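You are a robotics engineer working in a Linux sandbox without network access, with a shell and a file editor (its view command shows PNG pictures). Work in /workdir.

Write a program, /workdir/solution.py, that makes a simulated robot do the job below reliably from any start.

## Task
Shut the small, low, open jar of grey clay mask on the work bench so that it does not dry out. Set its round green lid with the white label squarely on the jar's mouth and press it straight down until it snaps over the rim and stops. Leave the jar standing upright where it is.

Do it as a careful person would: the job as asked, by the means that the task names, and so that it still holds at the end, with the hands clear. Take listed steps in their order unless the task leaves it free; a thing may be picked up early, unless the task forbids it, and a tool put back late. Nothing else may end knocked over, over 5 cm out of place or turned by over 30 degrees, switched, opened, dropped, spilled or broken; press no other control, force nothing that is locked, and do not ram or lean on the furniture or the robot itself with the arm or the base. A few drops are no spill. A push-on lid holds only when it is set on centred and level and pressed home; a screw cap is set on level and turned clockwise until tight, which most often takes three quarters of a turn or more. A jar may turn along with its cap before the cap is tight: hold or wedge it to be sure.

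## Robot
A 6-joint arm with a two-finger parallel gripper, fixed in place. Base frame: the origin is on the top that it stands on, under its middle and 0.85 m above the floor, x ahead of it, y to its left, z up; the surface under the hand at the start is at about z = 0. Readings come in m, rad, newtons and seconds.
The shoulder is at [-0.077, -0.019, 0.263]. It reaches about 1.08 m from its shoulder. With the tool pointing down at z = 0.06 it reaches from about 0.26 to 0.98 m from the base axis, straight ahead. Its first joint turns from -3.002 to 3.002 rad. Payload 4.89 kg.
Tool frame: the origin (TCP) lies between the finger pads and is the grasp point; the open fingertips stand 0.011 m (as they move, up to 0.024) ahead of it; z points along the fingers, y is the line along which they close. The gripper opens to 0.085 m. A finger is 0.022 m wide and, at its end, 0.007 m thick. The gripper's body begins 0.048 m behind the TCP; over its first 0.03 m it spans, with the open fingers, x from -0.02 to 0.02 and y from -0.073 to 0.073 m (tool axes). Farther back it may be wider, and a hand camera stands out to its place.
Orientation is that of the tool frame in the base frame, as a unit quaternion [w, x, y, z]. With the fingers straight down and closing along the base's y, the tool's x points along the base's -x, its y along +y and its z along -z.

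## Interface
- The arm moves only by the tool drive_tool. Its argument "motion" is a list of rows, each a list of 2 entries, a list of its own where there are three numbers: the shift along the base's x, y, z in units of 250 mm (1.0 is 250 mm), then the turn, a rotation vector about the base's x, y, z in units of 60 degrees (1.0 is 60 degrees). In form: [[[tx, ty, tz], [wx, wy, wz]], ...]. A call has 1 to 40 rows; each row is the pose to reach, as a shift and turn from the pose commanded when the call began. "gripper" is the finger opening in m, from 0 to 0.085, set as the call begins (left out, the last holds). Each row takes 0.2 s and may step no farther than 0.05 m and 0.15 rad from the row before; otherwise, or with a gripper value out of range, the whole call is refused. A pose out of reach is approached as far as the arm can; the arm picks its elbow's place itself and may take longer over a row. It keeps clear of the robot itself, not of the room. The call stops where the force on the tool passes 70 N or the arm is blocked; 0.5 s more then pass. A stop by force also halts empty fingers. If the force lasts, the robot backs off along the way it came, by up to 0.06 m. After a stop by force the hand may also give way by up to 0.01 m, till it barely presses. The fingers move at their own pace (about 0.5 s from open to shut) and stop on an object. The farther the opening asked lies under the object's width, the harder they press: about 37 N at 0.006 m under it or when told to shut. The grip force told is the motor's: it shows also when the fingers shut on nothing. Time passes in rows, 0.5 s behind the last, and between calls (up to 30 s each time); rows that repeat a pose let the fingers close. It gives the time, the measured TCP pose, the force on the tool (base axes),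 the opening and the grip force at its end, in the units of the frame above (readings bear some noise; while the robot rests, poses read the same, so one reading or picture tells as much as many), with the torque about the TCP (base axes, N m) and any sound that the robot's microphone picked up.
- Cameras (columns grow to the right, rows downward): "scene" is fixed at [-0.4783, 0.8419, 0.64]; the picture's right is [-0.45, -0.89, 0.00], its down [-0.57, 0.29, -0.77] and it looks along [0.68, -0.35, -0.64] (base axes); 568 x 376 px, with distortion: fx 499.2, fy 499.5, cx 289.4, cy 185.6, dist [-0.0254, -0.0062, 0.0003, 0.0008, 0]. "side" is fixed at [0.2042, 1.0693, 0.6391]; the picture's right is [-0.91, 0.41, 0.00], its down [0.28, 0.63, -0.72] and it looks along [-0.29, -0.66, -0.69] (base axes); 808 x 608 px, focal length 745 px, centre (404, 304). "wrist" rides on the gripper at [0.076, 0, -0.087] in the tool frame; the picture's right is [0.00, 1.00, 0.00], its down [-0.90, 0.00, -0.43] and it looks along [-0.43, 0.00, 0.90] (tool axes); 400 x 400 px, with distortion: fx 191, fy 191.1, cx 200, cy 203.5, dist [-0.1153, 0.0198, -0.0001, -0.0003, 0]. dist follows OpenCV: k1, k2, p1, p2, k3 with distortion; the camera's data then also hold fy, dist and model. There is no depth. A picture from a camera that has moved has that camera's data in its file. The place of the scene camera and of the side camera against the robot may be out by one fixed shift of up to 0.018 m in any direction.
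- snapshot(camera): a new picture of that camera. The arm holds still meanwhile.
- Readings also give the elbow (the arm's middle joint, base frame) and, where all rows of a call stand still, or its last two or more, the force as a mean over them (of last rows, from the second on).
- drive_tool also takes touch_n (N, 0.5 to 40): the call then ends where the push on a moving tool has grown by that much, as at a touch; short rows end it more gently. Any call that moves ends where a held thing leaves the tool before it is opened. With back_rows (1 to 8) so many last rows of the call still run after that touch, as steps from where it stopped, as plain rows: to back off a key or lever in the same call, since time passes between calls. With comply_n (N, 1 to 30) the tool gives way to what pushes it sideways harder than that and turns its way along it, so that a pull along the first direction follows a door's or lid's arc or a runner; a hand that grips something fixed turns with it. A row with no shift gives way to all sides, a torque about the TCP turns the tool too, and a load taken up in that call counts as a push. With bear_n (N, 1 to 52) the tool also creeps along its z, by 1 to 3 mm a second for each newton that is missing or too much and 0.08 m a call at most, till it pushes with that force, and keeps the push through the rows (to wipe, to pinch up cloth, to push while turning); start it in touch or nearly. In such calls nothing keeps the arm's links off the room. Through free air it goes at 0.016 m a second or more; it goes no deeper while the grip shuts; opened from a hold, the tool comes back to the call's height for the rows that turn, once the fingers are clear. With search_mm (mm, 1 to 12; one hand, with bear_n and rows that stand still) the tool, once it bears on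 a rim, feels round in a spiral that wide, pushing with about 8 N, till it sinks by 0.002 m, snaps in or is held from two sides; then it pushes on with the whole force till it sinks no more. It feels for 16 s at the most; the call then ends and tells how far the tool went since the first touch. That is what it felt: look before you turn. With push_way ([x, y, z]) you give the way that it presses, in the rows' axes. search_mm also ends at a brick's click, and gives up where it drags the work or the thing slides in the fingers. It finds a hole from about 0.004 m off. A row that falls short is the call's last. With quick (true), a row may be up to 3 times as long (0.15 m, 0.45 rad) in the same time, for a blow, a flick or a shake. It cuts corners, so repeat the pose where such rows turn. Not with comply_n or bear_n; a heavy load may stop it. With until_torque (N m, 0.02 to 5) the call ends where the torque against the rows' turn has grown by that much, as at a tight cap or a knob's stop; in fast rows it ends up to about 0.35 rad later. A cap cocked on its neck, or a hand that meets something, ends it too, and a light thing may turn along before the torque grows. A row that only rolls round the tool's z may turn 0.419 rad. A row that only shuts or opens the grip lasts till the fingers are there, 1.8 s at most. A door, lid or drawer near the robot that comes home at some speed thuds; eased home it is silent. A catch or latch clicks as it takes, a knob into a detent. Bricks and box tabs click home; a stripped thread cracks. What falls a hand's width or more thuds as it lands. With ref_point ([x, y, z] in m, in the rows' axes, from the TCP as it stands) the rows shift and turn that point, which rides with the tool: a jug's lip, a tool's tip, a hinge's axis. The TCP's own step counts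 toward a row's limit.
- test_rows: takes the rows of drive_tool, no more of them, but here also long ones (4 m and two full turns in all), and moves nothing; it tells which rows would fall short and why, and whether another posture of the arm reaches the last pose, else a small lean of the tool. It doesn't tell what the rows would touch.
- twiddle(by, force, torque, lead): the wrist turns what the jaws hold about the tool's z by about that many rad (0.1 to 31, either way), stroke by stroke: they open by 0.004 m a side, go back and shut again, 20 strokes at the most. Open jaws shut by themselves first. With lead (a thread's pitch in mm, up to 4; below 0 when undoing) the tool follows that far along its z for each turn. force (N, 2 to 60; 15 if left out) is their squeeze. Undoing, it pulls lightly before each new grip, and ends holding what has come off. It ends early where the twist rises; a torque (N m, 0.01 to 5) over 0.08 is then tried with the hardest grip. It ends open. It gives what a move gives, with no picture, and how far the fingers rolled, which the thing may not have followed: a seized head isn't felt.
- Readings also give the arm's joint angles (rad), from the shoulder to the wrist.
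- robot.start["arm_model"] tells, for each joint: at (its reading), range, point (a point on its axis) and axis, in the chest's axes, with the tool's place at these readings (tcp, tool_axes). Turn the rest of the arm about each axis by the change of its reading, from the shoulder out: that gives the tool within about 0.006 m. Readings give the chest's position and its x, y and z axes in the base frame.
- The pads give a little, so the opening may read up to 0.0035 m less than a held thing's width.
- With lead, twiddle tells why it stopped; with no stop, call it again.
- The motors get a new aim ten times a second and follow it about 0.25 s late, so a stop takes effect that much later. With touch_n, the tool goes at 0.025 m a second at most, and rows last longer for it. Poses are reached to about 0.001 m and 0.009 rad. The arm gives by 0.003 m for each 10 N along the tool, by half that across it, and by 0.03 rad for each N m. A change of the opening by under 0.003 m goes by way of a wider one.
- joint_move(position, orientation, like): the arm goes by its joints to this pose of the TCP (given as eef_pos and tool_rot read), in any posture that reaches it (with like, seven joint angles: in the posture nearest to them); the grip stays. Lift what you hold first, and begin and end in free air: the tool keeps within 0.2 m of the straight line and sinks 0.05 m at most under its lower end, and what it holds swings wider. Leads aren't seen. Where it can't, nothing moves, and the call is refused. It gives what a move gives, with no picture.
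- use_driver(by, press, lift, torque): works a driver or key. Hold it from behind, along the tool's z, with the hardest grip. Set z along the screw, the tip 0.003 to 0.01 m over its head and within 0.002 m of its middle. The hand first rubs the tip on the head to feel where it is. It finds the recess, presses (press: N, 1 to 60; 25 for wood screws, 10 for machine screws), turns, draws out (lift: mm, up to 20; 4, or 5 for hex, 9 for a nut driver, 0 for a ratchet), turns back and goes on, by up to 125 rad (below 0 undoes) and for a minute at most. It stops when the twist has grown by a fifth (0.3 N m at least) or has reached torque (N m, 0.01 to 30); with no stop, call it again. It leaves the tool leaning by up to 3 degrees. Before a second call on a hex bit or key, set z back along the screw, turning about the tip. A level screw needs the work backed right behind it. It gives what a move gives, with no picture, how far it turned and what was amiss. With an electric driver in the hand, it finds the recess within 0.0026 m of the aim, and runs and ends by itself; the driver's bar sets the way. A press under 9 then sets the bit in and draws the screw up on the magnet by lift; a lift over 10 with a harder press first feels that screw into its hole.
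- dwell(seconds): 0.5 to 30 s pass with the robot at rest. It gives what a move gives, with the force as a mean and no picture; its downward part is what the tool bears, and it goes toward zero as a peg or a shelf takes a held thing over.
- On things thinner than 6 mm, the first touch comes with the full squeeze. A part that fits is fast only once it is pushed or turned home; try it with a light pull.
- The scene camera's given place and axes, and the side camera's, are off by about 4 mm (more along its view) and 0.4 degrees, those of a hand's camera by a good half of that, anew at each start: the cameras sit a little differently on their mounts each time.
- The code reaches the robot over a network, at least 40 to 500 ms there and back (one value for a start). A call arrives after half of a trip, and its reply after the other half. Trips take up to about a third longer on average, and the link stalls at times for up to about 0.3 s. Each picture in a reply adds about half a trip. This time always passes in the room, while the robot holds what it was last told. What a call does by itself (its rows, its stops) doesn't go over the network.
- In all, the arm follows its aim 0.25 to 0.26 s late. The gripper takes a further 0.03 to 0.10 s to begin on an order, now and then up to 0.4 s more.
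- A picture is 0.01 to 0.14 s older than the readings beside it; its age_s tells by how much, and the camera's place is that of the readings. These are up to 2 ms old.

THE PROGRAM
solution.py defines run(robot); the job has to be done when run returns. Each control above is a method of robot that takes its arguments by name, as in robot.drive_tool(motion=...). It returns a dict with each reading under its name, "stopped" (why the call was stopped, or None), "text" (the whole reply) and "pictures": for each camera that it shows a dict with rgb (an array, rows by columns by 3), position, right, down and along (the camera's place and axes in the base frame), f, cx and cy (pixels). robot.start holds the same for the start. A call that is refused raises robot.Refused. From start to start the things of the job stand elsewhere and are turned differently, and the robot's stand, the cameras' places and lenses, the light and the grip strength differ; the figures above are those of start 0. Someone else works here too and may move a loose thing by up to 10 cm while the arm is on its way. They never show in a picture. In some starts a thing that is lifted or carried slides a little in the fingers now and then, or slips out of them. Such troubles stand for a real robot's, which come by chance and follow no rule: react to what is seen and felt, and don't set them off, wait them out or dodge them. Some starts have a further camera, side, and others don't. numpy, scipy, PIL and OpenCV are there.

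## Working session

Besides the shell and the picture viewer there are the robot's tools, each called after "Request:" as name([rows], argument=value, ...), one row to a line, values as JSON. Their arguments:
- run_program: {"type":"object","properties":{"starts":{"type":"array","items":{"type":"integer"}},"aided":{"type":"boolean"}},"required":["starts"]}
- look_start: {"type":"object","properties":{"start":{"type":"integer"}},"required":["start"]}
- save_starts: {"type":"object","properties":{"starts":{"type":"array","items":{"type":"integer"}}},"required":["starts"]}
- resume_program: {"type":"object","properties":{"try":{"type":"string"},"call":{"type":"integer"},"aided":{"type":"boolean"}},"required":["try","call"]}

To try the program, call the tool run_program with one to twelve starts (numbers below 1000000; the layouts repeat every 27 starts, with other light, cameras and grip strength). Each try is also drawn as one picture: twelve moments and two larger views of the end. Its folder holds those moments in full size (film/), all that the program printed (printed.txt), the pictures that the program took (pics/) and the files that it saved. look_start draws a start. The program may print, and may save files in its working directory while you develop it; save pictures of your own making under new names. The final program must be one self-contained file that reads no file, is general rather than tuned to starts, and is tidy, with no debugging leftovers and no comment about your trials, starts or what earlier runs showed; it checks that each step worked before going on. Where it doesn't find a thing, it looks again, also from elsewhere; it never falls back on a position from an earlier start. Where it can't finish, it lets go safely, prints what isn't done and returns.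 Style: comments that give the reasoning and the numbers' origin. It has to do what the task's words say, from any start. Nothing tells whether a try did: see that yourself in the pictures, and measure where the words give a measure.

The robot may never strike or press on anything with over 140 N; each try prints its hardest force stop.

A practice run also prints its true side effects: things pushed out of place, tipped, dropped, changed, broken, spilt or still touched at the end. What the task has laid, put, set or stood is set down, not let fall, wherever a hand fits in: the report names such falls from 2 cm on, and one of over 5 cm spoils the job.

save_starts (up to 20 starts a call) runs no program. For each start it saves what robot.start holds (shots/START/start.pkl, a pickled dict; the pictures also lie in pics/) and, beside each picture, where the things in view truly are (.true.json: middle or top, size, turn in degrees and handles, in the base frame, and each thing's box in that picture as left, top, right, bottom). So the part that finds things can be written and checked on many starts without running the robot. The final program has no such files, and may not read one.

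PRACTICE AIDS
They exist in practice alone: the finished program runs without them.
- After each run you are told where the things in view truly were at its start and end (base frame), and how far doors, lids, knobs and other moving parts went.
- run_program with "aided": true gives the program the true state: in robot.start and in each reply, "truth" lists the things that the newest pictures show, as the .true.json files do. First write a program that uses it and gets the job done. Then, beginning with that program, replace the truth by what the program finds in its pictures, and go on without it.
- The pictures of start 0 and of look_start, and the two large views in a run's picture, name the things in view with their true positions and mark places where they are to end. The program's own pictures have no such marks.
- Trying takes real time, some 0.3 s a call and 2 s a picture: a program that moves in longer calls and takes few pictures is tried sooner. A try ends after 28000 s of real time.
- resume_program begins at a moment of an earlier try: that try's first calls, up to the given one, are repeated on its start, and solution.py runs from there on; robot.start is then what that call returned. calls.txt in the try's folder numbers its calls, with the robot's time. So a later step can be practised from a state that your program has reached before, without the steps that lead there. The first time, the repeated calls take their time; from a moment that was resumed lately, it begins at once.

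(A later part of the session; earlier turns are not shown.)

Request:
run_program(starts=[9018,9019,9020,9021,9022,9023,9024,9025,9026,9027,9028,9029], aided=false)

```text
start 9018: the program ran to its end; ended at 124 s after 72 calls; force stops 0; side effects: none; picture: runs/046_start9018/film.png
truly, at the start (base frame, m): clay mask jar middle [0.04, 0.659, 0.025], turned -40.0 degrees; open refill pouch middle [0.25, 0.57, 0.126], turned 82.0 degrees; measuring jug middle [0.29, 0.38, 0.073], turned -120.0 degrees; spray nozzle middle [0.24, 0.752, 0.27], turned to 90.0 degrees (shut 0.0, open 90.0); trigger middle [0.24, 0.766, 0.238], turned to -0.0 degrees (shut 0.0, open 19.0); spray head middle [0.24, 0.799, 0.149], turned -90.0 degrees; plastic tumbler middle [0.47, 0.52, 0.046], turned -90.0 degrees; spray bottle middle [0.24, 0.8, 0.119], turned -90.0 degrees; vial cap middle [0.42, 0.746, 0.054], turned -90.0 degrees
truly, at the end (base frame, m): clay mask jar middle [0.04, 0.661, 0.025], turned -40.0 degrees; lid middle [0.04, 0.661, 0.048], turned -92.0 degrees; spray nozzle middle [0.24, 0.752, 0.27], turned to 90.0 degrees (shut 0.0, open 90.0); trigger middle [0.24, 0.766, 0.238], turned to -0.0 degrees (shut 0.0, open 19.0); spray head middle [0.24, 0.799, 0.149], turned -90.0 degrees; open refill pouch middle [0.25, 0.57, 0.126], turned 82.0 degrees; spray bottle middle [0.24, 0.8, 0.119], turned -90.0 degrees; middle bench drawer middle [0.072, 0.63, -0.138], slid to 0.0 (shut 0.0, open 0.34); measuring jug middle [0.29, 0.38, 0.073], turned -120.0 degrees; vial cap middle [0.42, 0.746, 0.054], turned -90.0 degrees; scouring sponge middle [0.21, 1.0, 0.015]; oil vial middle [0.42, 0.746, 0.029], turned -90.0 degrees
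truly, parts that move: spray nozzle turns from 0 (shut) to 90 (open) degrees: 90 at the start, 90 to 90 on the way, 90 at the end; trigger turns from 0 (shut) to 19 (open) degrees: -0 at the start, -0 to -0 on the way, -0 at the end; shower gel bottle flip lid turns from 0 (shut) to 150 (open) degrees: -0 at the start, -0 to -0 on the way, -0 at the end; junior shampoo bottle flip lid turns from 0 (shut) to 150 (open) degrees: -0 at the start, -0 to -0 on the way, -0 at the end; middle bench drawer slides from 0 (shut) to 340 (open) mm: 0 at the start, 0 to 0 on the way, 0 at the end; left bench drawer slides from 0 (shut) to 340 (open) mm: 0 at the start, 0 to 0 on the way, 0 at the end
The jar is shut.

start 9019: the program ran to its end; ended at 114 s after 76 calls; force stops 0; side effects: none; picture: runs/046_start9019/film.png
truly, at the start (base frame, m): clay mask jar middle [0.339, 0.807, 0.025], turned -21.0 degrees; lid middle [0.02, 0.87, 0.005], turned -90.0 degrees; open refill pouch middle [0.25, 0.62, 0.126], turned 82.0 degrees; middle bench drawer middle [0.072, 0.68, -0.138], slid to 0.0 (shut 0.0, open 0.34); spray nozzle middle [0.24, 0.802, 0.27], turned to 90.0 degrees (shut 0.0, open 90.0)
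truly, at the end (base frame, m): clay mask jar middle [0.338, 0.808, 0.025], turned -21.0 degrees; lid middle [0.338, 0.808, 0.048], turned -87.0 degrees; spray bottle middle [0.24, 0.85, 0.119], turned -90.0 degrees; trigger middle [0.24, 0.816, 0.238], turned to -0.0 degrees (shut 0.0, open 19.0); spray head middle [0.24, 0.849, 0.149], turned -90.0 degrees; spray nozzle middle [0.24, 0.802, 0.27], turned to 90.0 degrees (shut 0.0, open 90.0); vial cap middle [0.519, 0.75, 0.054], turned -90.0 degrees; funnel middle [0.4, 0.97, 0.063], turned -90.0 degrees; open refill pouch middle [0.25, 0.62, 0.126], turned 82.0 degrees; oil vial middle [0.519, 0.75, 0.029], turned -90.0 degrees; plastic tumbler middle [0.47, 0.57, 0.046], turned -90.0 degrees; scouring sponge middle [0.21, 1.05, 0.015]; soap dish middle [0.53, 1.07, 0.012], turned -90.0 degrees; measuring jug middle [0.29, 0.43, 0.073], turned -120.0 degrees; middle bench drawer middle [0.072, 0.68, -0.138], slid to 0.0 (shut 0.0, open 0.34); bar of soap middle [0.36, 1.21, 0.015], turned -75.0 degrees
truly, parts that move: middle bench drawer slides from 0 (shut) to 340 (open) mm: 0 at the start, 0 to 0 on the way, 0 at the end; spray nozzle turns from 0 (shut) to 90 (open) degrees: 90 at the start, 90 to 90 on the way, 90 at the end; trigger turns from 0 (shut) to 19 (open) degrees: -0 at the start, -0 to -0 on the way, -0 at the end; shower gel bottle flip lid turns from 0 (shut) to 150 (open) degrees: -0 at the start, -0 to -0 on the way, -0 at the end; left bench drawer slides from 0 (shut) to 340 (open) mm: 0 at the start, 0 to 0 on the way, 0 at the end; soap dispenser pump slides from 0 (shut) to 13 (open) mm: -0 at the start, -0 to -0 on the way, -0 at the end
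The jar is shut.

start 9020: the program ran to its end; ended at 130 s after 71 calls; force stops 0; side effects: none; picture: runs/046_start9020/film.png
truly, at the start (base frame, m): clay mask jar middle [0.142, 0.624, 0.025], turned 42.0 degrees; measuring jug middle [0.29, 0.33, 0.073], turned -120.0 degrees; plastic tumbler middle [0.47, 0.47, 0.046], turned -90.0 degrees; open refill pouch middle [0.25, 0.52, 0.126], turned 82.0 degrees; washing up bowl middle [0.4, 0.0, 0.075], turned -90.0 degrees; bottle brush middle [0.175, 0.0, 0.032], turned -88.0 degrees; vial cap middle [0.331, 0.65, 0.054], turned -90.0 degrees; spray nozzle middle [0.24, 0.702, 0.27], turned to 90.0 degrees (shut 0.0, open 90.0); oil vial middle [0.331, 0.65, 0.029], turned -90.0 degrees; trigger middle [0.24, 0.717, 0.238], turned to -0.0 degrees (shut 0.0, open 19.0)
truly, at the end (base frame, m): clay mask jar middle [0.143, 0.625, 0.025], turned 42.0 degrees; spray nozzle middle [0.24, 0.702, 0.27], turned to 90.0 degrees (shut 0.0, open 90.0); trigger middle [0.24, 0.717, 0.238], turned to -0.0 degrees (shut 0.0, open 19.0); spray head middle [0.24, 0.75, 0.149], turned -90.0 degrees; lid middle [0.143, 0.625, 0.048], turned -97.0 degrees; spray bottle middle [0.24, 0.75, 0.119], turned -90.0 degrees; open refill pouch middle [0.25, 0.52, 0.126], turned 82.0 degrees; vial cap middle [0.331, 0.65, 0.054], turned -90.0 degrees; oil vial middle [0.331, 0.65, 0.029], turned -90.0 degrees; scouring sponge middle [0.21, 0.95, 0.015]; funnel middle [0.4, 0.87, 0.063], turned -90.0 degrees; measuring jug middle [0.29, 0.33, 0.073], turned -120.0 degrees; plastic tumbler middle [0.47, 0.47, 0.046], turned -90.0 degrees
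truly, parts that move: spray nozzle turns from 0 (shut) to 90 (open) degrees: 90 at the start, 90 to 90 on the way, 90 at the end; trigger turns from 0 (shut) to 19 (open) degrees: -0 at the start, -0 to -0 on the way, -0 at the end; shower gel bottle flip lid turns from 0 (shut) to 150 (open) degrees: -0 at the start, -0 to -0 on the way, -0 at the end; junior shampoo bottle flip lid turns from 0 (shut) to 150 (open) degrees: -0 at the start, -0 to -0 on the way, -0 at the end
The jar is shut.

start 9021: the program ran to its end; ended at 117 s after 71 calls; force stops 0; side effects: none; picture: runs/046_start9021/film.png
truly, at the start (base frame, m): clay mask jar middle [0.109, 0.501, 0.025], turned 65.0 degrees; open refill pouch middle [0.252, 0.569, 0.126], turned 85.0 degrees; measuring jug middle [0.29, 0.38, 0.073], turned -120.0 degrees; spray nozzle middle [0.24, 0.752, 0.27], turned to 90.0 degrees (shut 0.0, open 90.0); trigger middle [0.24, 0.766, 0.238], turned to -0.0 degrees (shut 0.0, open 19.0); spray head middle [0.24, 0.799, 0.149], turned -90.0 degrees; vial cap middle [0.42, 0.662, 0.054], turned -90.0 degrees; plastic tumbler middle [0.47, 0.52, 0.046], turned -90.0 degrees; oil vial middle [0.42, 0.662, 0.029], turned -90.0 degrees; spray bottle middle [0.24, 0.8, 0.119], turned -90.0 degrees; middle bench drawer middle [0.072, 0.63, -0.138], slid to 0.0 (shut 0.0, open 0.34); lid middle [0.02, 0.82, 0.005], turned -90.0 degrees
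truly, at the end (base frame, m): clay mask jar middle [0.11, 0.502, 0.025], turned 65.0 degrees; lid middle [0.11, 0.502, 0.048], turned -98.0 degrees; open refill pouch middle [0.252, 0.569, 0.126], turned 85.0 degrees; measuring jug middle [0.29, 0.38, 0.073], turned -120.0 degrees; spray nozzle middle [0.24, 0.752, 0.27], turned to 90.0 degrees (shut 0.0, open 90.0); trigger middle [0.24, 0.766, 0.238], turned to -0.0 degrees (shut 0.0, open 19.0); spray head middle [0.24, 0.799, 0.149], turned -90.0 degrees; spray bottle middle [0.24, 0.8, 0.119], turned -90.0 degrees; vial cap middle [0.42, 0.662, 0.054], turned -90.0 degrees; middle bench drawer middle [0.072, 0.63, -0.138], slid to 0.0 (shut 0.0, open 0.34); oil vial middle [0.42, 0.662, 0.029], turned -90.0 degrees; plastic tumbler middle [0.47, 0.52, 0.046], turned -90.0 degrees
truly, parts that move: spray nozzle turns from 0 (shut) to 90 (open) degrees: 90 at the start, 90 to 90 on the way, 90 at the end; trigger turns from 0 (shut) to 19 (open) degrees: -0 at the start, -0 to -0 on the way, -0 at the end; middle bench drawer slides from 0 (shut) to 340 (open) mm: 0 at the start, 0 to 0 on the way, 0 at the end; shower gel bottle flip lid turns from 0 (shut) to 150 (open) degrees: -0 at the start, -0 to -0 on the way, -0 at the end; junior shampoo bottle flip lid turns from 0 (shut) to 150 (open) degrees: -0 at the start, -0 to -0 on the way, -0 at the end; left bench drawer slides from 0 (shut) to 340 (open) mm: 0 at the start, 0 to 0 on the way, 0 at the end; right bench drawer slides from 0 (shut) to 340 (open) mm: 0 at the start, 0 to 0 on the way, 0 at the end
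The jar is shut.

start 9022: the program ran to its end; ended at 116 s after 67 calls; force stops 0; side effects: none; picture: runs/046_start9022/film.png
truly, at the start (base frame, m): clay mask jar middle [-0.009, 0.555, 0.025], turned -155.0 degrees; spray nozzle middle [0.24, 0.802, 0.27], turned to 90.0 degrees (shut 0.0, open 90.0); open refill pouch middle [0.25, 0.62, 0.126], turned 82.0 degrees; trigger middle [0.24, 0.816, 0.238], turned to -0.0 degrees (shut 0.0, open 19.0); spray head middle [0.24, 0.849, 0.149], turned -90.0 degrees; measuring jug middle [0.29, 0.43, 0.073], turned -120.0 degrees; spray bottle middle [0.24, 0.85, 0.119], turned -90.0 degrees; lid middle [0.02, 0.87, 0.005], turned -90.0 degrees
truly, at the end (base frame, m): clay mask jar middle [-0.009, 0.555, 0.025], turned -155.0 degrees; lid middle [-0.009, 0.555, 0.048], turned -86.0 degrees; open refill pouch middle [0.25, 0.62, 0.126], turned 82.0 degrees; spray nozzle middle [0.24, 0.802, 0.27], turned to 90.0 degrees (shut 0.0, open 90.0); trigger middle [0.24, 0.816, 0.238], turned to -0.0 degrees (shut 0.0, open 19.0); measuring jug middle [0.29, 0.43, 0.073], turned -120.0 degrees; spray head middle [0.24, 0.849, 0.149], turned -90.0 degrees; middle bench drawer middle [0.072, 0.68, -0.138], slid to 0.0 (shut 0.0, open 0.34); spray bottle middle [0.24, 0.85, 0.119], turned -90.0 degrees
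truly, parts that move: spray nozzle turns from 0 (shut) to 90 (open) degrees: 90 at the start, 90 to 90 on the way, 90 at the end; trigger turns from 0 (shut) to 19 (open) degrees: -0 at the start, -0 to -0 on the way, -0 at the end; middle bench drawer slides from 0 (shut) to 340 (open) mm: 0 at the start, 0 to 0 on the way, 0 at the end; left bench drawer slides from 0 (shut) to 340 (open) mm: 0 at the start, 0 to 0 on the way, 0 at the end
The jar is shut.

start 9023: the program ran to its end; ended at 118 s after 71 calls; force stops 0; side effects: none; picture: runs/046_start9023/film.png
truly, at the start (base frame, m): clay mask jar middle [0.048, 0.501, 0.025], turned -177.0 degrees; spray nozzle middle [0.24, 0.752, 0.27], turned to 90.0 degrees (shut 0.0, open 90.0); trigger middle [0.24, 0.766, 0.238], turned to -0.0 degrees (shut 0.0, open 19.0); spray head middle [0.24, 0.799, 0.149], turned -90.0 degrees; open refill pouch middle [0.25, 0.57, 0.126], turned 82.0 degrees; spray bottle middle [0.24, 0.8, 0.119], turned -90.0 degrees; lid middle [0.02, 0.82, 0.005], turned -90.0 degrees; vial cap middle [0.369, 0.7, 0.054], turned -90.0 degrees; measuring jug middle [0.29, 0.38, 0.073], turned -120.0 degrees; oil vial middle [0.369, 0.7, 0.029], turned -90.0 degrees
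truly, at the end (base frame, m): clay mask jar middle [0.049, 0.501, 0.025], turned -177.0 degrees; lid middle [0.049, 0.501, 0.048], turned -92.0 degrees; open refill pouch middle [0.25, 0.57, 0.126], turned 82.0 degrees; spray nozzle middle [0.24, 0.752, 0.27], turned to 90.0 degrees (shut 0.0, open 90.0); measuring jug middle [0.29, 0.38, 0.073], turned -120.0 degrees; trigger middle [0.24, 0.766, 0.238], turned to -0.0 degrees (shut 0.0, open 19.0); spray head middle [0.24, 0.799, 0.149], turned -90.0 degrees; spray bottle middle [0.24, 0.8, 0.119], turned -90.0 degrees; middle bench drawer middle [0.072, 0.63, -0.138], slid to 0.0 (shut 0.0, open 0.34); vial cap middle [0.369, 0.7, 0.054], turned -90.0 degrees; oil vial middle [0.369, 0.7, 0.029], turned -90.0 degrees
truly, parts that move: spray nozzle turns from 0 (shut) to 90 (open) degrees: 90 at the start, 90 to 90 on the way, 90 at the end; trigger turns from 0 (shut) to 19 (open) degrees: -0 at the start, -0 to -0 on the way, -0 at the end; shower gel bottle flip lid turns from 0 (shut) to 150 (open) degrees: -0 at the start, -0 to -0 on the way, -0 at the end; junior shampoo bottle flip lid turns from 0 (shut) to 150 (open) degrees: -0 at the start, -0 to -0 on the way, -0 at the end; middle bench drawer slides from 0 (shut) to 340 (open) mm: 0 at the start, 0 to 0 on the way, 0 at the end; left bench drawer slides from 0 (shut) to 340 (open) mm: 0 at the start, 0 to 0 on the way, 0 at the end; right bench drawer slides from 0 (shut) to 340 (open) mm: 0 at the start, 0 to 0 on the way, 0 at the end
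The jar is shut.

start 9024: the program ran to its end; ended at 138 s after 71 calls; force stops 0; side effects: none; picture: runs/046_start9024/film.png
truly, at the start (base frame, m): clay mask jar middle [0.118, 0.579, 0.025], turned 123.0 degrees
truly, at the end (base frame, m): clay mask jar middle [0.119, 0.58, 0.025], turned 123.0 degrees; lid middle [0.119, 0.58, 0.048], turned -90.0 degrees; open refill pouch middle [0.25, 0.57, 0.126], turned 82.0 degrees; spray nozzle middle [0.24, 0.752, 0.27], turned to 90.0 degrees (shut 0.0, open 90.0); trigger middle [0.24, 0.767, 0.238], turned to -0.0 degrees (shut 0.0, open 19.0); spray head middle [0.24, 0.8, 0.149], turned -90.0 degrees; spray bottle middle [0.24, 0.8, 0.119], turned -90.0 degrees; measuring jug middle [0.29, 0.38, 0.073], turned -120.0 degrees; middle bench drawer middle [0.071, 0.63, -0.138], slid to 0.0 (shut 0.0, open 0.34)
truly, parts that move: spray nozzle turns from 0 (shut) to 90 (open) degrees: 90 at the start, 90 to 90 on the way, 90 at the end; trigger turns from 0 (shut) to 19 (open) degrees: -0 at the start, -0 to -0 on the way, -0 at the end; shower gel bottle flip lid turns from 0 (shut) to 150 (open) degrees: -0 at the start, -0 to -0 on the way, -0 at the end; junior shampoo bottle flip lid turns from 0 (shut) to 150 (open) degrees: -0 at the start, -0 to -0 on the way, -0 at the end; middle bench drawer slides from 0 (shut) to 340 (open) mm: 0 at the start, 0 to 0 on the way, 0 at the end
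The jar is shut.

start 9025: the program ran to its end; ended at 165 s after 108 calls; force stops 0; side effects: none; picture: runs/046_start9025/film.png
truly, at the start (base frame, m): clay mask jar middle [0.752, 0.051, 0.025], turned -52.0 degrees; spray nozzle middle [0.552, -0.24, 0.27], turned to 90.0 degrees (shut 0.0, open 90.0); spray head middle [0.6, -0.24, 0.149], turned -180.0 degrees; trigger middle [0.567, -0.24, 0.238], turned to -0.0 degrees (shut 0.0, open 19.0); spray bottle middle [0.6, -0.24, 0.119], turned -180.0 degrees; open refill pouch middle [0.37, -0.25, 0.126], turned -8.0 degrees; vial cap middle [0.586, -0.42, 0.054], turned -180.0 degrees; oil vial middle [0.586, -0.42, 0.029], turned -180.0 degrees; funnel middle [0.72, -0.4, 0.063], turned -180.0 degrees; scouring sponge middle [0.8, -0.21, 0.015]; lid middle [0.62, -0.02, 0.005], turned -180.0 degrees; plastic tumbler middle [0.32, -0.47, 0.046], turned -180.0 degrees
truly, at the end (base frame, m): clay mask jar middle [0.753, 0.051, 0.025], turned -53.0 degrees; lid middle [0.753, 0.051, 0.048], turned 122.0 degrees; spray head middle [0.6, -0.24, 0.149], turned -180.0 degrees; trigger middle [0.567, -0.24, 0.238], turned to -0.0 degrees (shut 0.0, open 19.0); scouring sponge middle [0.8, -0.21, 0.015]; spray nozzle middle [0.552, -0.24, 0.27], turned to 90.0 degrees (shut 0.0, open 90.0); spray bottle middle [0.6, -0.24, 0.119], turned -180.0 degrees; left bench drawer middle [0.957, -0.071, -0.138], slid to 0.0 (shut 0.0, open 0.34)
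truly, parts that move: spray nozzle turns from 0 (shut) to 90 (open) degrees: 90 at the start, 90 to 90 on the way, 90 at the end; trigger turns from 0 (shut) to 19 (open) degrees: -0 at the start, -0 to -0 on the way, -0 at the end; middle bench drawer slides from 0 (shut) to 340 (open) mm: 0 at the start, 0 to 0 on the way, 0 at the end; left bench drawer slides from 0 (shut) to 340 (open) mm: 0 at the start, 0 to 0 on the way, 0 at the end
The jar is shut.

start 9026: the program ran to its end; ended at 117 s after 67 calls; force stops 0; side effects: none; picture: runs/046_start9026/film.png
truly, at the start (base frame, m): clay mask jar middle [0.128, 0.467, 0.025], turned 40.0 degrees; open refill pouch middle [0.25, 0.57, 0.126], turned 82.0 degrees; spray nozzle middle [0.24, 0.752, 0.27], turned to 90.0 degrees (shut 0.0, open 90.0); trigger middle [0.24, 0.766, 0.238], turned to -0.0 degrees (shut 0.0, open 19.0); spray head middle [0.24, 0.799, 0.149], turned -90.0 degrees; measuring jug middle [0.29, 0.38, 0.073], turned -120.0 degrees; spray bottle middle [0.24, 0.8, 0.119], turned -90.0 degrees; plastic tumbler middle [0.47, 0.52, 0.046], turned -90.0 degrees; lid middle [0.02, 0.82, 0.005], turned -90.0 degrees; middle bench drawer middle [0.072, 0.63, -0.138], slid to 0.0 (shut 0.0, open 0.34); vial cap middle [0.515, 0.7, 0.054], turned -90.0 degrees; oil vial middle [0.515, 0.7, 0.029], turned -90.0 degrees
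truly, at the end (base frame, m): clay mask jar middle [0.13, 0.467, 0.025], turned 38.0 degrees; lid middle [0.13, 0.467, 0.048], turned -96.0 degrees; open refill pouch middle [0.25, 0.57, 0.126], turned 82.0 degrees; measuring jug middle [0.29, 0.38, 0.073], turned -120.0 degrees; spray nozzle middle [0.24, 0.752, 0.27], turned to 90.0 degrees (shut 0.0, open 90.0); trigger middle [0.24, 0.766, 0.238], turned to -0.0 degrees (shut 0.0, open 19.0); spray head middle [0.24, 0.799, 0.149], turned -90.0 degrees; spray bottle middle [0.24, 0.8, 0.119], turned -90.0 degrees; plastic tumbler middle [0.47, 0.52, 0.046], turned -90.0 degrees; middle bench drawer middle [0.072, 0.63, -0.138], slid to 0.0 (shut 0.0, open 0.34)
truly, parts that move: spray nozzle turns from 0 (shut) to 90 (open) degrees: 90 at the start, 90 to 90 on the way, 90 at the end; trigger turns from 0 (shut) to 19 (open) degrees: -0 at the start, -0 to -0 on the way, -0 at the end; middle bench drawer slides from 0 (shut) to 340 (open) mm: 0 at the start, 0 to 0 on the way, 0 at the end; shower gel bottle flip lid turns from 0 (shut) to 150 (open) degrees: -0 at the start, -0 to -0 on the way, -0 at the end; junior shampoo bottle flip lid turns from 0 (shut) to 150 (open) degrees: -0 at the start, -0 to -0 on the way, -0 at the end; left bench drawer slides from 0 (shut) to 340 (open) mm: 0 at the start, 0 to 0 on the way, 0 at the end; right bench drawer slides from 0 (shut) to 340 (open) mm: 0 at the start, 0 to 0 on the way, 0 at the end
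The jar is shut.

start 9027: the program ran to its end; ended at 114 s after 73 calls; force stops 0; side effects: none; picture: runs/046_start9027/film.png
truly, at the start (base frame, m): clay mask jar middle [0.371, 0.641, 0.025], turned -134.0 degrees; measuring jug middle [0.29, 0.33, 0.073], turned -120.0 degrees; open refill pouch middle [0.25, 0.52, 0.126], turned 82.0 degrees; plastic tumbler middle [0.47, 0.47, 0.046], turned -90.0 degrees; spray nozzle middle [0.24, 0.702, 0.27], turned to 90.0 degrees (shut 0.0, open 90.0); trigger middle [0.24, 0.716, 0.238], turned to -0.0 degrees (shut 0.0, open 19.0); spray head middle [0.24, 0.749, 0.149], turned -90.0 degrees; spray bottle middle [0.24, 0.75, 0.119], turned -90.0 degrees; washing up bowl middle [0.4, 0.0, 0.075], turned -90.0 degrees; vial cap middle [0.555, 0.65, 0.054], turned -90.0 degrees; bottle brush middle [0.175, 0.0, 0.032], turned -88.0 degrees
truly, at the end (base frame, m): clay mask jar middle [0.374, 0.641, 0.025], turned -135.0 degrees; lid middle [0.374, 0.641, 0.048], turned -93.0 degrees; spray bottle middle [0.24, 0.75, 0.119], turned -90.0 degrees; open refill pouch middle [0.25, 0.52, 0.126], turned 82.0 degrees; vial cap middle [0.555, 0.65, 0.054], turned -90.0 degrees; oil vial middle [0.555, 0.65, 0.029], turned -90.0 degrees; plastic tumbler middle [0.47, 0.47, 0.046], turned -90.0 degrees; trigger middle [0.24, 0.716, 0.238], turned to -0.0 degrees (shut 0.0, open 19.0); spray nozzle middle [0.24, 0.702, 0.27], turned to 90.0 degrees (shut 0.0, open 90.0); spray head middle [0.24, 0.749, 0.149], turned -90.0 degrees; funnel middle [0.4, 0.87, 0.063], turned -90.0 degrees; measuring jug middle [0.29, 0.33, 0.073], turned -120.0 degrees; scouring sponge middle [0.21,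 0.95, 0.015]; soap dish middle [0.53, 0.97, 0.012], turned -90.0 degrees; middle bench drawer middle [0.072, 0.58, -0.138], slid to 0.0 (shut 0.0, open 0.34)
truly, parts that move: spray nozzle turns from 0 (shut) to 90 (open) degrees: 90 at the start, 90 to 90 on the way, 90 at the end; trigger turns from 0 (shut) to 19 (open) degrees: -0 at the start, -0 to -0 on the way, -0 at the end; shower gel bottle flip lid turns from 0 (shut) to 150 (open) degrees: -0 at the start, -0 to -0 on the way, -0 at the end; junior shampoo bottle flip lid turns from 0 (shut) to 150 (open) degrees: -0 at the start, -0 to -0 on the way, -0 at the end; middle bench drawer slides from 0 (shut) to 340 (open) mm: 0 at the start, 0 to 0 on the way, 0 at the end
The jar is shut.

start 9028: the program ran to its end; ended at 165 s after 85 calls; force stops 0; side effects: none; picture: runs/046_start9028/film.png
truly, at the start (base frame, m): clay mask jar middle [0.379, 0.522, 0.025], turned 78.0 degrees; spray nozzle middle [0.24, 0.702, 0.27], turned to 90.0 degrees (shut 0.0, open 90.0); open refill pouch middle [0.25, 0.52, 0.126], turned 82.0 degrees; trigger middle [0.24, 0.716, 0.238], turned to -0.0 degrees (shut 0.0, open 19.0); spray head middle [0.24, 0.749, 0.149], turned -90.0 degrees; measuring jug middle [0.29, 0.33, 0.073], turned -120.0 degrees; spray bottle middle [0.24, 0.75, 0.119], turned -90.0 degrees; plastic tumbler middle [0.47, 0.47, 0.046], turned -90.0 degrees; lid middle [0.02, 0.77, 0.005], turned -90.0 degrees; vial cap middle [0.557, 0.65, 0.054], turned -90.0 degrees
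truly, at the end (base frame, m): clay mask jar middle [0.381, 0.522, 0.025], turned 78.0 degrees; lid middle [0.381, 0.522, 0.048], turned -90.0 degrees; open refill pouch middle [0.25, 0.52, 0.126], turned 82.0 degrees; plastic tumbler middle [0.47, 0.47, 0.046], turned -90.0 degrees; measuring jug middle [0.29, 0.33, 0.073], turned -120.0 degrees; vial cap middle [0.557, 0.65, 0.054], turned -90.0 degrees; oil vial middle [0.557, 0.65, 0.029], turned -90.0 degrees; trigger middle [0.24, 0.716, 0.238], turned to -0.0 degrees (shut 0.0, open 19.0); spray nozzle middle [0.24, 0.702, 0.27], turned to 90.0 degrees (shut 0.0, open 90.0); spray bottle middle [0.24, 0.75, 0.119], turned -90.0 degrees; spray head middle [0.24, 0.749, 0.149], turned -90.0 degrees; funnel middle [0.4, 0.87, 0.063], turned -90.0 degrees
truly, parts that move: spray nozzle turns from 0 (shut) to 90 (open) degrees: 90 at the start, 90 to 90 on the way, 90 at the end; trigger turns from 0 (shut) to 19 (open) degrees: -0 at the start, -0 to -0 on the way, -0 at the end; shower gel bottle flip lid turns from 0 (shut) to 150 (open) degrees: -0 at the start, -0 to -0 on the way, -0 at the end; junior shampoo bottle flip lid turns from 0 (shut) to 150 (open) degrees: -0 at the start, -0 to -0 on the way, -0 at the end
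The jar is shut.

start 9029: the program ran to its end; ended at 132 s after 71 calls; force stops 0; side effects: none; picture: runs/046_start9029/film.png
truly, at the start (base frame, m): clay mask jar middle [0.107, 0.713, 0.025], turned -141.0 degrees; lid middle [0.02, 0.82, 0.005], turned -90.0 degrees; spray nozzle middle [0.24, 0.752, 0.27], turned to 90.0 degrees (shut 0.0, open 90.0); open refill pouch middle [0.25, 0.57, 0.126], turned 82.0 degrees; trigger middle [0.24, 0.766, 0.238], turned to -0.0 degrees (shut 0.0, open 19.0); spray head middle [0.24, 0.799, 0.149], turned -90.0 degrees; middle bench drawer middle [0.072, 0.63, -0.138], slid to 0.0 (shut 0.0, open 0.34); spray bottle middle [0.24, 0.8, 0.119], turned -90.0 degrees
truly, at the end (base frame, m): clay mask jar middle [0.107, 0.716, 0.025], turned -141.0 degrees; trigger middle [0.24, 0.766, 0.238], turned to -0.0 degrees (shut 0.0, open 19.0); spray nozzle middle [0.24, 0.752, 0.27], turned to 90.0 degrees (shut 0.0, open 90.0); spray head middle [0.24, 0.799, 0.149], turned -90.0 degrees; lid middle [0.107, 0.716, 0.048], turned -113.0 degrees; spray bottle middle [0.24, 0.8, 0.119], turned -90.0 degrees; open refill pouch middle [0.25, 0.57, 0.126], turned 82.0 degrees; scouring sponge middle [0.21, 1.0, 0.015]; vial cap middle [0.42, 0.646, 0.054], turned -90.0 degrees; middle bench drawer middle [0.072, 0.63, -0.138], slid to 0.0 (shut 0.0, open 0.34); oil vial middle [0.42, 0.646, 0.029], turned -90.0 degrees; funnel middle [0.4, 0.92, 0.063], turned -90.0 degrees; measuring jug middle [0.29, 0.38, 0.073], turned -120.0 degrees
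truly, parts that move: spray nozzle turns from 0 (shut) to 90 (open) degrees: 90 at the start, 90 to 90 on the way, 90 at the end; trigger turns from 0 (shut) to 19 (open) degrees: -0 at the start, -0 to -0 on the way, -0 at the end; middle bench drawer slides from 0 (shut) to 340 (open) mm: 0 at the start, 0 to 0 on the way, 0 at the end; shower gel bottle flip lid turns from 0 (shut) to 150 (open) degrees: -0 at the start, -0 to -0 on the way, -0 at the end; junior shampoo bottle flip lid turns from 0 (shut) to 150 (open) degrees: -0 at the start, -0 to -0 on the way, -0 at the end
The jar is shut.
```

Request:
run_program(starts=[9030,9031,9032,9033,9034,9035,9036,9037], aided=false)

```text
start 9030: the program ran to its end; ended at 119 s after 71 calls; force stops 0; side effects: none; picture: runs/047_start9030/film.png
truly, at the start (base frame, m): clay mask jar middle [0.159, 0.637, 0.025], turned -111.0 degrees
truly, at the end (base frame, m): clay mask jar middle [0.159, 0.638, 0.025], turned -111.0 degrees; open refill pouch middle [0.25, 0.62, 0.126], turned 82.0 degrees; lid middle [0.159, 0.638, 0.048], turned -101.0 degrees; spray nozzle middle [0.24, 0.802, 0.27], turned to 90.0 degrees (shut 0.0, open 90.0); trigger middle [0.24, 0.817, 0.238], turned to -0.0 degrees (shut 0.0, open 19.0); spray head middle [0.24, 0.85, 0.149], turned -90.0 degrees; spray bottle middle [0.24, 0.85, 0.119], turned -90.0 degrees; measuring jug middle [0.29, 0.43, 0.073], turned -120.0 degrees; vial cap middle [0.42, 0.689, 0.054], turned -90.0 degrees; oil vial middle [0.42, 0.689, 0.029], turned -90.0 degrees; middle bench drawer middle [0.071, 0.68, -0.138], slid to 0.0 (shut 0.0, open 0.34); plastic tumbler middle [0.47, 0.57, 0.046], turned -90.0 degrees
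truly, parts that move: spray nozzle turns from 0 (shut) to 90 (open) degrees: 90 at the start, 90 to 90 on the way, 90 at the end; trigger turns from 0 (shut) to 19 (open) degrees: -0 at the start, -0 to -0 on the way, -0 at the end; shower gel bottle flip lid turns from 0 (shut) to 150 (open) degrees: -0 at the start, -0 to -0 on the way, -0 at the end; middle bench drawer slides from 0 (shut) to 340 (open) mm: 0 at the start, 0 to 0 on the way, 0 at the end
The jar is shut.

start 9031: the program ran to its end; ended at 152 s after 91 calls; force stops 0; side effects: none; picture: runs/047_start9031/film.png
truly, at the start (base frame, m): clay mask jar middle [0.115, 0.48, 0.025], turned 160.0 degrees
truly, at the end (base frame, m): clay mask jar middle [0.115, 0.482, 0.025], turned 161.0 degrees; lid middle [0.115, 0.482, 0.048], turned -100.0 degrees; open refill pouch middle [0.25, 0.57, 0.126], turned 82.0 degrees; measuring jug middle [0.29, 0.38, 0.073], turned -120.0 degrees; spray nozzle middle [0.24, 0.752, 0.27], turned to 90.0 degrees (shut 0.0, open 90.0); trigger middle [0.24, 0.767, 0.238], turned to -0.0 degrees (shut 0.0, open 19.0); spray head middle [0.24, 0.8, 0.149], turned -90.0 degrees; spray bottle middle [0.24, 0.8, 0.119], turned -90.0 degrees; middle bench drawer middle [0.071, 0.63, -0.138], slid to 0.0 (shut 0.0, open 0.34); plastic tumbler middle [0.47, 0.52, 0.046], turned -90.0 degrees
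truly, parts that move: spray nozzle turns from 0 (shut) to 90 (open) degrees: 90 at the start, 90 to 90 on the way, 90 at the end; trigger turns from 0 (shut) to 19 (open) degrees: -0 at the start, -0 to -0 on the way, -0 at the end; shower gel bottle flip lid turns from 0 (shut) to 150 (open) degrees: -0 at the start, -0 to -0 on the way, -0 at the end; junior shampoo bottle flip lid turns from 0 (shut) to 150 (open) degrees: -0 at the start, -0 to -0 on the way, -0 at the end; middle bench drawer slides from 0 (shut) to 340 (open) mm: 0 at the start, 0 to 0 on the way, 0 at the end; left bench drawer slides from 0 (shut) to 340 (open) mm: 0 at the start, 0 to 0 on the way, 0 at the end; right bench drawer slides from 0 (shut) to 340 (open) mm: 0 at the start, 0 to 0 on the way, 0 at the end
The jar is shut.

start 9032: the program ran to its end; ended at 127 s after 85 calls; force stops 0; side effects: none; picture: runs/047_start9032/film.png
truly, at the start (base frame, m): clay mask jar middle [0.103, 0.564, 0.025], turned 25.0 degrees; measuring jug middle [0.29, 0.43, 0.073], turned -120.0 degrees; washing up bowl middle [0.4, 0.1, 0.075], turned -90.0 degrees; open refill pouch middle [0.25, 0.62, 0.126], turned 82.0 degrees; plastic tumbler middle [0.47, 0.57, 0.046], turned -90.0 degrees; bottle brush middle [0.175, 0.1, 0.032], turned -88.0 degrees
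truly, at the end (base frame, m): clay mask jar middle [0.102, 0.565, 0.025], turned 25.0 degrees; lid middle [0.102, 0.565, 0.048], turned -89.0 degrees; open refill pouch middle [0.25, 0.62, 0.126], turned 82.0 degrees; spray nozzle middle [0.24, 0.802, 0.27], turned to 90.0 degrees (shut 0.0, open 90.0); trigger middle [0.24, 0.817, 0.238], turned to -0.0 degrees (shut 0.0, open 19.0); measuring jug middle [0.29, 0.43, 0.073], turned -120.0 degrees; spray head middle [0.24, 0.85, 0.149], turned -90.0 degrees; vial cap middle [0.314, 0.75, 0.054], turned -90.0 degrees; spray bottle middle [0.24, 0.85, 0.119], turned -90.0 degrees; oil vial middle [0.314, 0.75, 0.029], turned -90.0 degrees; middle bench drawer middle [0.071, 0.68, -0.138], slid to 0.0 (shut 0.0, open 0.34); plastic tumbler middle [0.47, 0.57, 0.046], turned -90.0 degrees
truly, parts that move: spray nozzle turns from 0 (shut) to 90 (open) degrees: 90 at the start, 90 to 90 on the way, 90 at the end; trigger turns from 0 (shut) to 19 (open) degrees: -0 at the start, -0 to -0 on the way, -0 at the end; shower gel bottle flip lid turns from 0 (shut) to 150 (open) degrees: -0 at the start, -0 to -0 on the way, -0 at the end; junior shampoo bottle flip lid turns from 0 (shut) to 150 (open) degrees: -0 at the start, -0 to -0 on the way, -0 at the end; middle bench drawer slides from 0 (shut) to 340 (open) mm: 0 at the start, 0 to 0 on the way, 0 at the end; left bench drawer slides from 0 (shut) to 340 (open) mm: 0 at the start, 0 to 0 on the way, 0 at the end
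The jar is shut.

start 9033: the program ran to its end; ended at 102 s after 68 calls; force stops 0; side effects: none; picture: runs/047_start9033/film.png
truly, at the start (base frame, m): clay mask jar middle [-0.013, 0.726, 0.025], turned 71.0 degrees
truly, at the end (base frame, m): clay mask jar middle [-0.012, 0.728, 0.025], turned 71.0 degrees; lid middle [-0.012, 0.728, 0.048], turned -87.0 degrees; trigger middle [0.24, 0.767, 0.238], turned to -0.0 degrees (shut 0.0, open 19.0); spray nozzle middle [0.24, 0.752, 0.27], turned to 90.0 degrees (shut 0.0, open 90.0); spray head middle [0.24, 0.8, 0.149], turned -90.0 degrees; spray bottle middle [0.24, 0.8, 0.119], turned -90.0 degrees; open refill pouch middle [0.25, 0.57, 0.126], turned 82.0 degrees; middle bench drawer middle [0.071, 0.63, -0.138], slid to 0.0 (shut 0.0, open 0.34); scouring sponge middle [0.21, 1.0, 0.015]
truly, parts that move: spray nozzle turns from 0 (shut) to 90 (open) degrees: 90 at the start, 90 to 90 on the way, 90 at the end; trigger turns from 0 (shut) to 19 (open) degrees: -0 at the start, -0 to -0 on the way, -0 at the end; middle bench drawer slides from 0 (shut) to 340 (open) mm: 0 at the start, 0 to 0 on the way, 0 at the end; left bench drawer slides from 0 (shut) to 340 (open) mm: 0 at the start, 0 to 0 on the way, 0 at the end
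The jar is shut.

start 9034: the program ran to its end; ended at 150 s after 83 calls; force stops 0; side effects: none; picture: runs/047_start9034/film.png
truly, at the start (base frame, m): clay mask jar middle [0.039, 0.467, 0.025], turned 24.0 degrees; measuring jug middle [0.29, 0.33, 0.073], turned -120.0 degrees; open refill pouch middle [0.25, 0.52, 0.126], turned 82.0 degrees; plastic tumbler middle [0.47, 0.47, 0.046], turned -90.0 degrees; vial cap middle [0.361, 0.65, 0.054], turned -90.0 degrees; spray nozzle middle [0.24, 0.702, 0.27], turned to 90.0 degrees (shut 0.0, open 90.0); oil vial middle [0.361, 0.65, 0.029], turned -90.0 degrees; trigger middle [0.24, 0.716, 0.238], turned to -0.0 degrees (shut 0.0, open 19.0); bottle brush middle [0.175, 0.0, 0.032], turned -88.0 degrees; washing up bowl middle [0.4, 0.0, 0.075], turned -90.0 degrees; spray head middle [0.24, 0.749, 0.149], turned -90.0 degrees; spray bottle middle [0.24, 0.75, 0.119], turned -90.0 degrees
truly, at the end (base frame, m): clay mask jar middle [0.039, 0.468, 0.025], turned 24.0 degrees; lid middle [0.039, 0.468, 0.048], turned -98.0 degrees; open refill pouch middle [0.25, 0.52, 0.126], turned 82.0 degrees; spray nozzle middle [0.24, 0.702, 0.27], turned to 90.0 degrees (shut 0.0, open 90.0); trigger middle [0.24, 0.716, 0.238], turned to -0.0 degrees (shut 0.0, open 19.0); measuring jug middle [0.29, 0.33, 0.073], turned -120.0 degrees; spray head middle [0.24, 0.749, 0.149], turned -90.0 degrees; spray bottle middle [0.24, 0.75, 0.119], turned -90.0 degrees; middle bench drawer middle [0.072, 0.58, -0.138], slid to 0.0 (shut 0.0, open 0.34); vial cap middle [0.361, 0.65, 0.054], turned -90.0 degrees; oil vial middle [0.361, 0.65, 0.029], turned -90.0 degrees
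truly, parts that move: spray nozzle turns from 0 (shut) to 90 (open) degrees: 90 at the start, 90 to 90 on the way, 90 at the end; trigger turns from 0 (shut) to 19 (open) degrees: -0 at the start, -0 to -0 on the way, -0 at the end; shower gel bottle flip lid turns from 0 (shut) to 150 (open) degrees: -0 at the start, -0 to -0 on the way, -0 at the end; junior shampoo bottle flip lid turns from 0 (shut) to 150 (open) degrees: -0 at the start, -0 to -0 on the way, -0 at the end; middle bench drawer slides from 0 (shut) to 340 (open) mm: 0 at the start, 0 to 0 on the way, 0 at the end
The jar is shut.

start 9035: the program ran to its end; ended at 112 s after 71 calls; force stops 0; side effects: none; picture: runs/047_start9035/film.png
truly, at the start (base frame, m): clay mask jar middle [0.148, 0.836, 0.025], turned 170.0 degrees; measuring jug middle [0.29, 0.33, 0.073], turned -120.0 degrees; open refill pouch middle [0.25, 0.52, 0.126], turned 82.0 degrees; plastic tumbler middle [0.47, 0.47, 0.046], turned -90.0 degrees; spray nozzle middle [0.24, 0.702, 0.27], turned to 90.0 degrees (shut 0.0, open 90.0); trigger middle [0.24, 0.716, 0.238], turned to -0.0 degrees (shut 0.0, open 19.0); spray head middle [0.24, 0.749, 0.149], turned -90.0 degrees; mouthwash bottle middle [0.52, 0.54, 0.599], turned -89.0 degrees; spray bottle middle [0.24, 0.75, 0.119], turned -90.0 degrees; washing up bowl middle [0.4, 0.0, 0.075], turned -90.0 degrees; vial cap middle [0.42, 0.722, 0.054], turned -90.0 degrees; bottle brush middle [0.175, 0.0, 0.032], turned -88.0 degrees; oil vial middle [0.42, 0.722, 0.029], turned -90.0 degrees
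truly, at the end (base frame, m): clay mask jar middle [0.15, 0.838, 0.025], turned 171.0 degrees; spray head middle [0.24, 0.749, 0.149], turned -90.0 degrees; trigger middle [0.24, 0.716, 0.238], turned to -0.0 degrees (shut 0.0, open 19.0); spray nozzle middle [0.24, 0.702, 0.27], turned to 90.0 degrees (shut 0.0, open 90.0); lid middle [0.15, 0.838, 0.048], turned -90.0 degrees; spray bottle middle [0.24, 0.75, 0.119], turned -90.0 degrees; scouring sponge middle [0.21, 0.95, 0.015]; open refill pouch middle [0.25, 0.52, 0.126], turned 82.0 degrees; vial cap middle [0.42, 0.722, 0.054], turned -90.0 degrees; funnel middle [0.4, 0.87, 0.063], turned -90.0 degrees; oil vial middle [0.42, 0.722, 0.029], turned -90.0 degrees; middle bench drawer middle [0.072, 0.58, -0.138], slid to 0.0 (shut 0.0, open 0.34)
truly, parts that move: spray nozzle turns from 0 (shut) to 90 (open) degrees: 90 at the start, 90 to 90 on the way, 90 at the end; trigger turns from 0 (shut) to 19 (open) degrees: -0 at the start, -0 to -0 on the way, -0 at the end; shower gel bottle flip lid turns from 0 (shut) to 150 (open) degrees: -0 at the start, -0 to -0 on the way, -0 at the end; junior shampoo bottle flip lid turns from 0 (shut) to 150 (open) degrees: -0 at the start, -0 to -0 on the way, -0 at the end; middle bench drawer slides from 0 (shut) to 340 (open) mm: 0 at the start, 0 to 0 on the way, 0 at the end; left bench drawer slides from 0 (shut) to 340 (open) mm: 0 at the start, 0 to 0 on the way, 0 at the end
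The jar is shut.

start 9036: the program ran to its end; ended at 110 s after 73 calls; force stops 0; side effects: none; picture: runs/047_start9036/film.png
truly, at the start (base frame, m): clay mask jar middle [0.048, 0.581, 0.025], turned -79.0 degrees
truly, at the end (base frame, m): clay mask jar middle [0.047, 0.583, 0.025], turned -79.0 degrees; lid middle [0.047, 0.583, 0.048], turned -92.0 degrees; open refill pouch middle [0.25, 0.57, 0.126], turned 82.0 degrees; spray nozzle middle [0.24, 0.752, 0.27], turned to 90.0 degrees (shut 0.0, open 90.0); trigger middle [0.24, 0.767, 0.238], turned to -0.0 degrees (shut 0.0, open 19.0); spray head middle [0.24, 0.8, 0.149], turned -90.0 degrees; spray bottle middle [0.24, 0.8, 0.119], turned -90.0 degrees; measuring jug middle [0.29, 0.38, 0.073], turned -120.0 degrees
truly, parts that move: spray nozzle turns from 0 (shut) to 90 (open) degrees: 90 at the start, 90 to 90 on the way, 90 at the end; trigger turns from 0 (shut) to 19 (open) degrees: -0 at the start, -0 to -0 on the way, -0 at the end; shower gel bottle flip lid turns from 0 (shut) to 150 (open) degrees: -0 at the start, -0 to -0 on the way, -0 at the end; junior shampoo bottle flip lid turns from 0 (shut) to 150 (open) degrees: -0 at the start, -0 to -0 on the way, -0 at the end
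The jar is shut.

start 9037: the program ran to its end; ended at 140 s after 72 calls; force stops 0; side effects: none; picture: runs/047_start9037/film.png
truly, at the start (base frame, m): clay mask jar middle [0.064, 0.526, 0.025], turned -120.0 degrees; open refill pouch middle [0.25, 0.57, 0.126], turned 82.0 degrees; measuring jug middle [0.29, 0.38, 0.073], turned -120.0 degrees; spray nozzle middle [0.24, 0.752, 0.27], turned to 90.0 degrees (shut 0.0, open 90.0); trigger middle [0.24, 0.766, 0.238], turned to -0.0 degrees (shut 0.0, open 19.0); spray head middle [0.24, 0.799, 0.149], turned -90.0 degrees; spray bottle middle [0.24, 0.8, 0.119], turned -90.0 degrees; middle bench drawer middle [0.072, 0.63, -0.138], slid to 0.0 (shut 0.0, open 0.34); lid middle [0.02, 0.82, 0.005], turned -90.0 degrees
truly, at the end (base frame, m): clay mask jar middle [0.064, 0.528, 0.025], turned -120.0 degrees; lid middle [0.064, 0.528, 0.048], turned -94.0 degrees; open refill pouch middle [0.25, 0.57, 0.126], turned 82.0 degrees; spray nozzle middle [0.24, 0.752, 0.27], turned to 90.0 degrees (shut 0.0, open 90.0); trigger middle [0.24, 0.766, 0.238], turned to -0.0 degrees (shut 0.0, open 19.0); measuring jug middle [0.29, 0.38, 0.073], turned -120.0 degrees; spray head middle [0.24, 0.799, 0.149], turned -90.0 degrees; spray bottle middle [0.24, 0.8, 0.119], turned -90.0 degrees; middle bench drawer middle [0.072, 0.63, -0.138], slid to 0.0 (shut 0.0, open 0.34)
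truly, parts that move: spray nozzle turns from 0 (shut) to 90 (open) degrees: 90 at the start, 90 to 90 on the way, 90 at the end; trigger turns from 0 (shut) to 19 (open) degrees: -0 at the start, -0 to -0 on the way, -0 at the end; middle bench drawer slides from 0 (shut) to 340 (open) mm: 0 at the start, 0 to 0 on the way, 0 at the end; shower gel bottle flip lid turns from 0 (shut) to 150 (open) degrees: -0 at the start, -0 to -0 on the way, -0 at the end; junior shampoo bottle flip lid turns from 0 (shut) to 150 (open) degrees: -0 at the start, -0 to -0 on the way, -0 at the end; left bench drawer slides from 0 (shut) to 340 (open) mm: 0 at the start, 0 to 0 on the way, 0 at the end
The jar is shut.
```

View /workdir/runs/046_start9025/film.png

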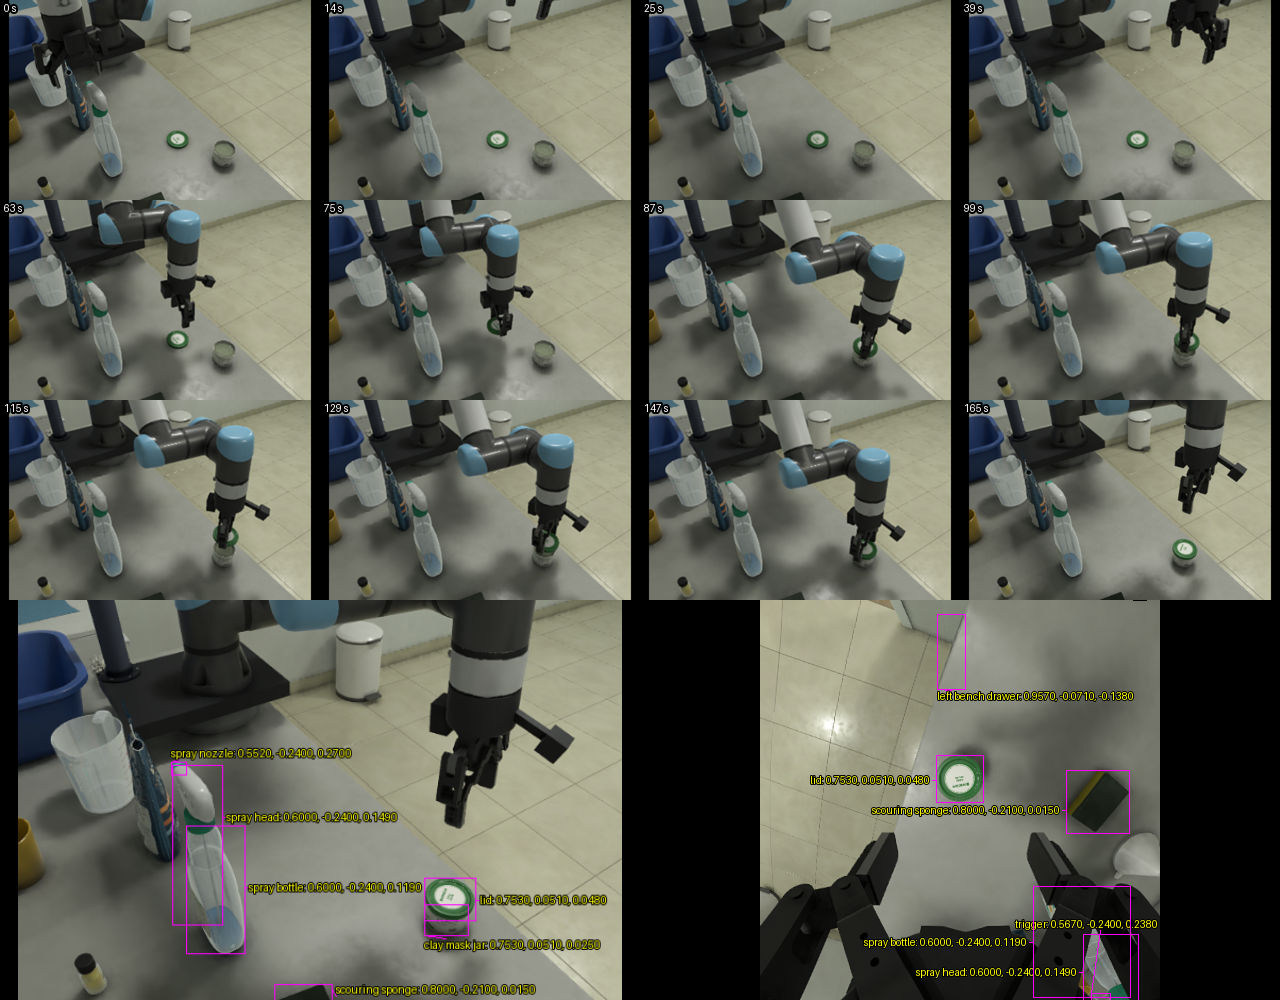

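```bash
cd /workdir && cat runs/046_start9025/printed.txt; cut -c1-200 runs/046_start9025/calls.txt | sed -n 35,115p
```

```text
The jar is shut.
35 63.5 s drive_tool
36 63.6 s snapshot
37 65.0 s drive_tool
38 65.2 s snapshot
39 66.8 s drive_tool
40 67.0 s snapshot
41 67.9 s drive_tool
42 70.2 s drive_tool
43 71.2 s drive_tool
44 72.9 s drive_tool
45 73.1 s snapshot
46 75.2 s drive_tool
47 79.4 s drive_tool
48 79.6 s snapshot
49 81.9 s drive_tool
50 83.2 s drive_tool
51 83.4 s snapshot
52 84.6 s drive_tool
53 85.4 s drive_tool
54 86.3 s drive_tool
55 87.2 s drive_tool
56 88.4 s drive_tool
57 91.1 s drive_tool
58 92.5 s drive_tool
59 95.3 s drive_tool
60 97.0 s drive_tool
61 97.2 s snapshot
62 99.5 s drive_tool
63 100.8 s drive_tool
64 100.9 s snapshot
65 102.1 s drive_tool
66 103.0 s drive_tool
67 104.2 s drive_tool
68 106.9 s drive_tool
69 109.5 s drive_tool
70 109.7 s snapshot
71 111.3 s drive_tool
72 112.4 s drive_tool
73 114.8 s drive_tool
74 116.4 s drive_tool
75 117.5 s drive_tool
76 117.7 s snapshot
77 120.0 s drive_tool
78 121.3 s drive_tool
79 121.4 s snapshot
80 122.6 s drive_tool
81 123.5 s drive_tool
82 124.7 s drive_tool
83 127.4 s drive_tool
84 128.9 s drive_tool
85 131.5 s drive_tool
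86 133.1 s drive_tool
87 133.3 s snapshot
88 135.6 s drive_tool
89 136.9 s drive_tool
90 137.1 s snapshot
91 138.2 s drive_tool
92 139.1 s drive_tool
93 140.0 s drive_tool
94 141.4 s drive_tool
95 144.0 s drive_tool
96 146.7 s drive_tool
97 148.1 s drive_tool
98 149.2 s drive_tool
99 149.4 s snapshot
100 151.6 s drive_tool
101 152.7 s drive_tool
102 153.7 s drive_tool
103 156.4 s drive_tool
104 157.7 s drive_tool
105 158.9 s drive_tool
106 161.0 s drive_tool
107 161.2 s snapshot
108 164.6 s drive_tool
```

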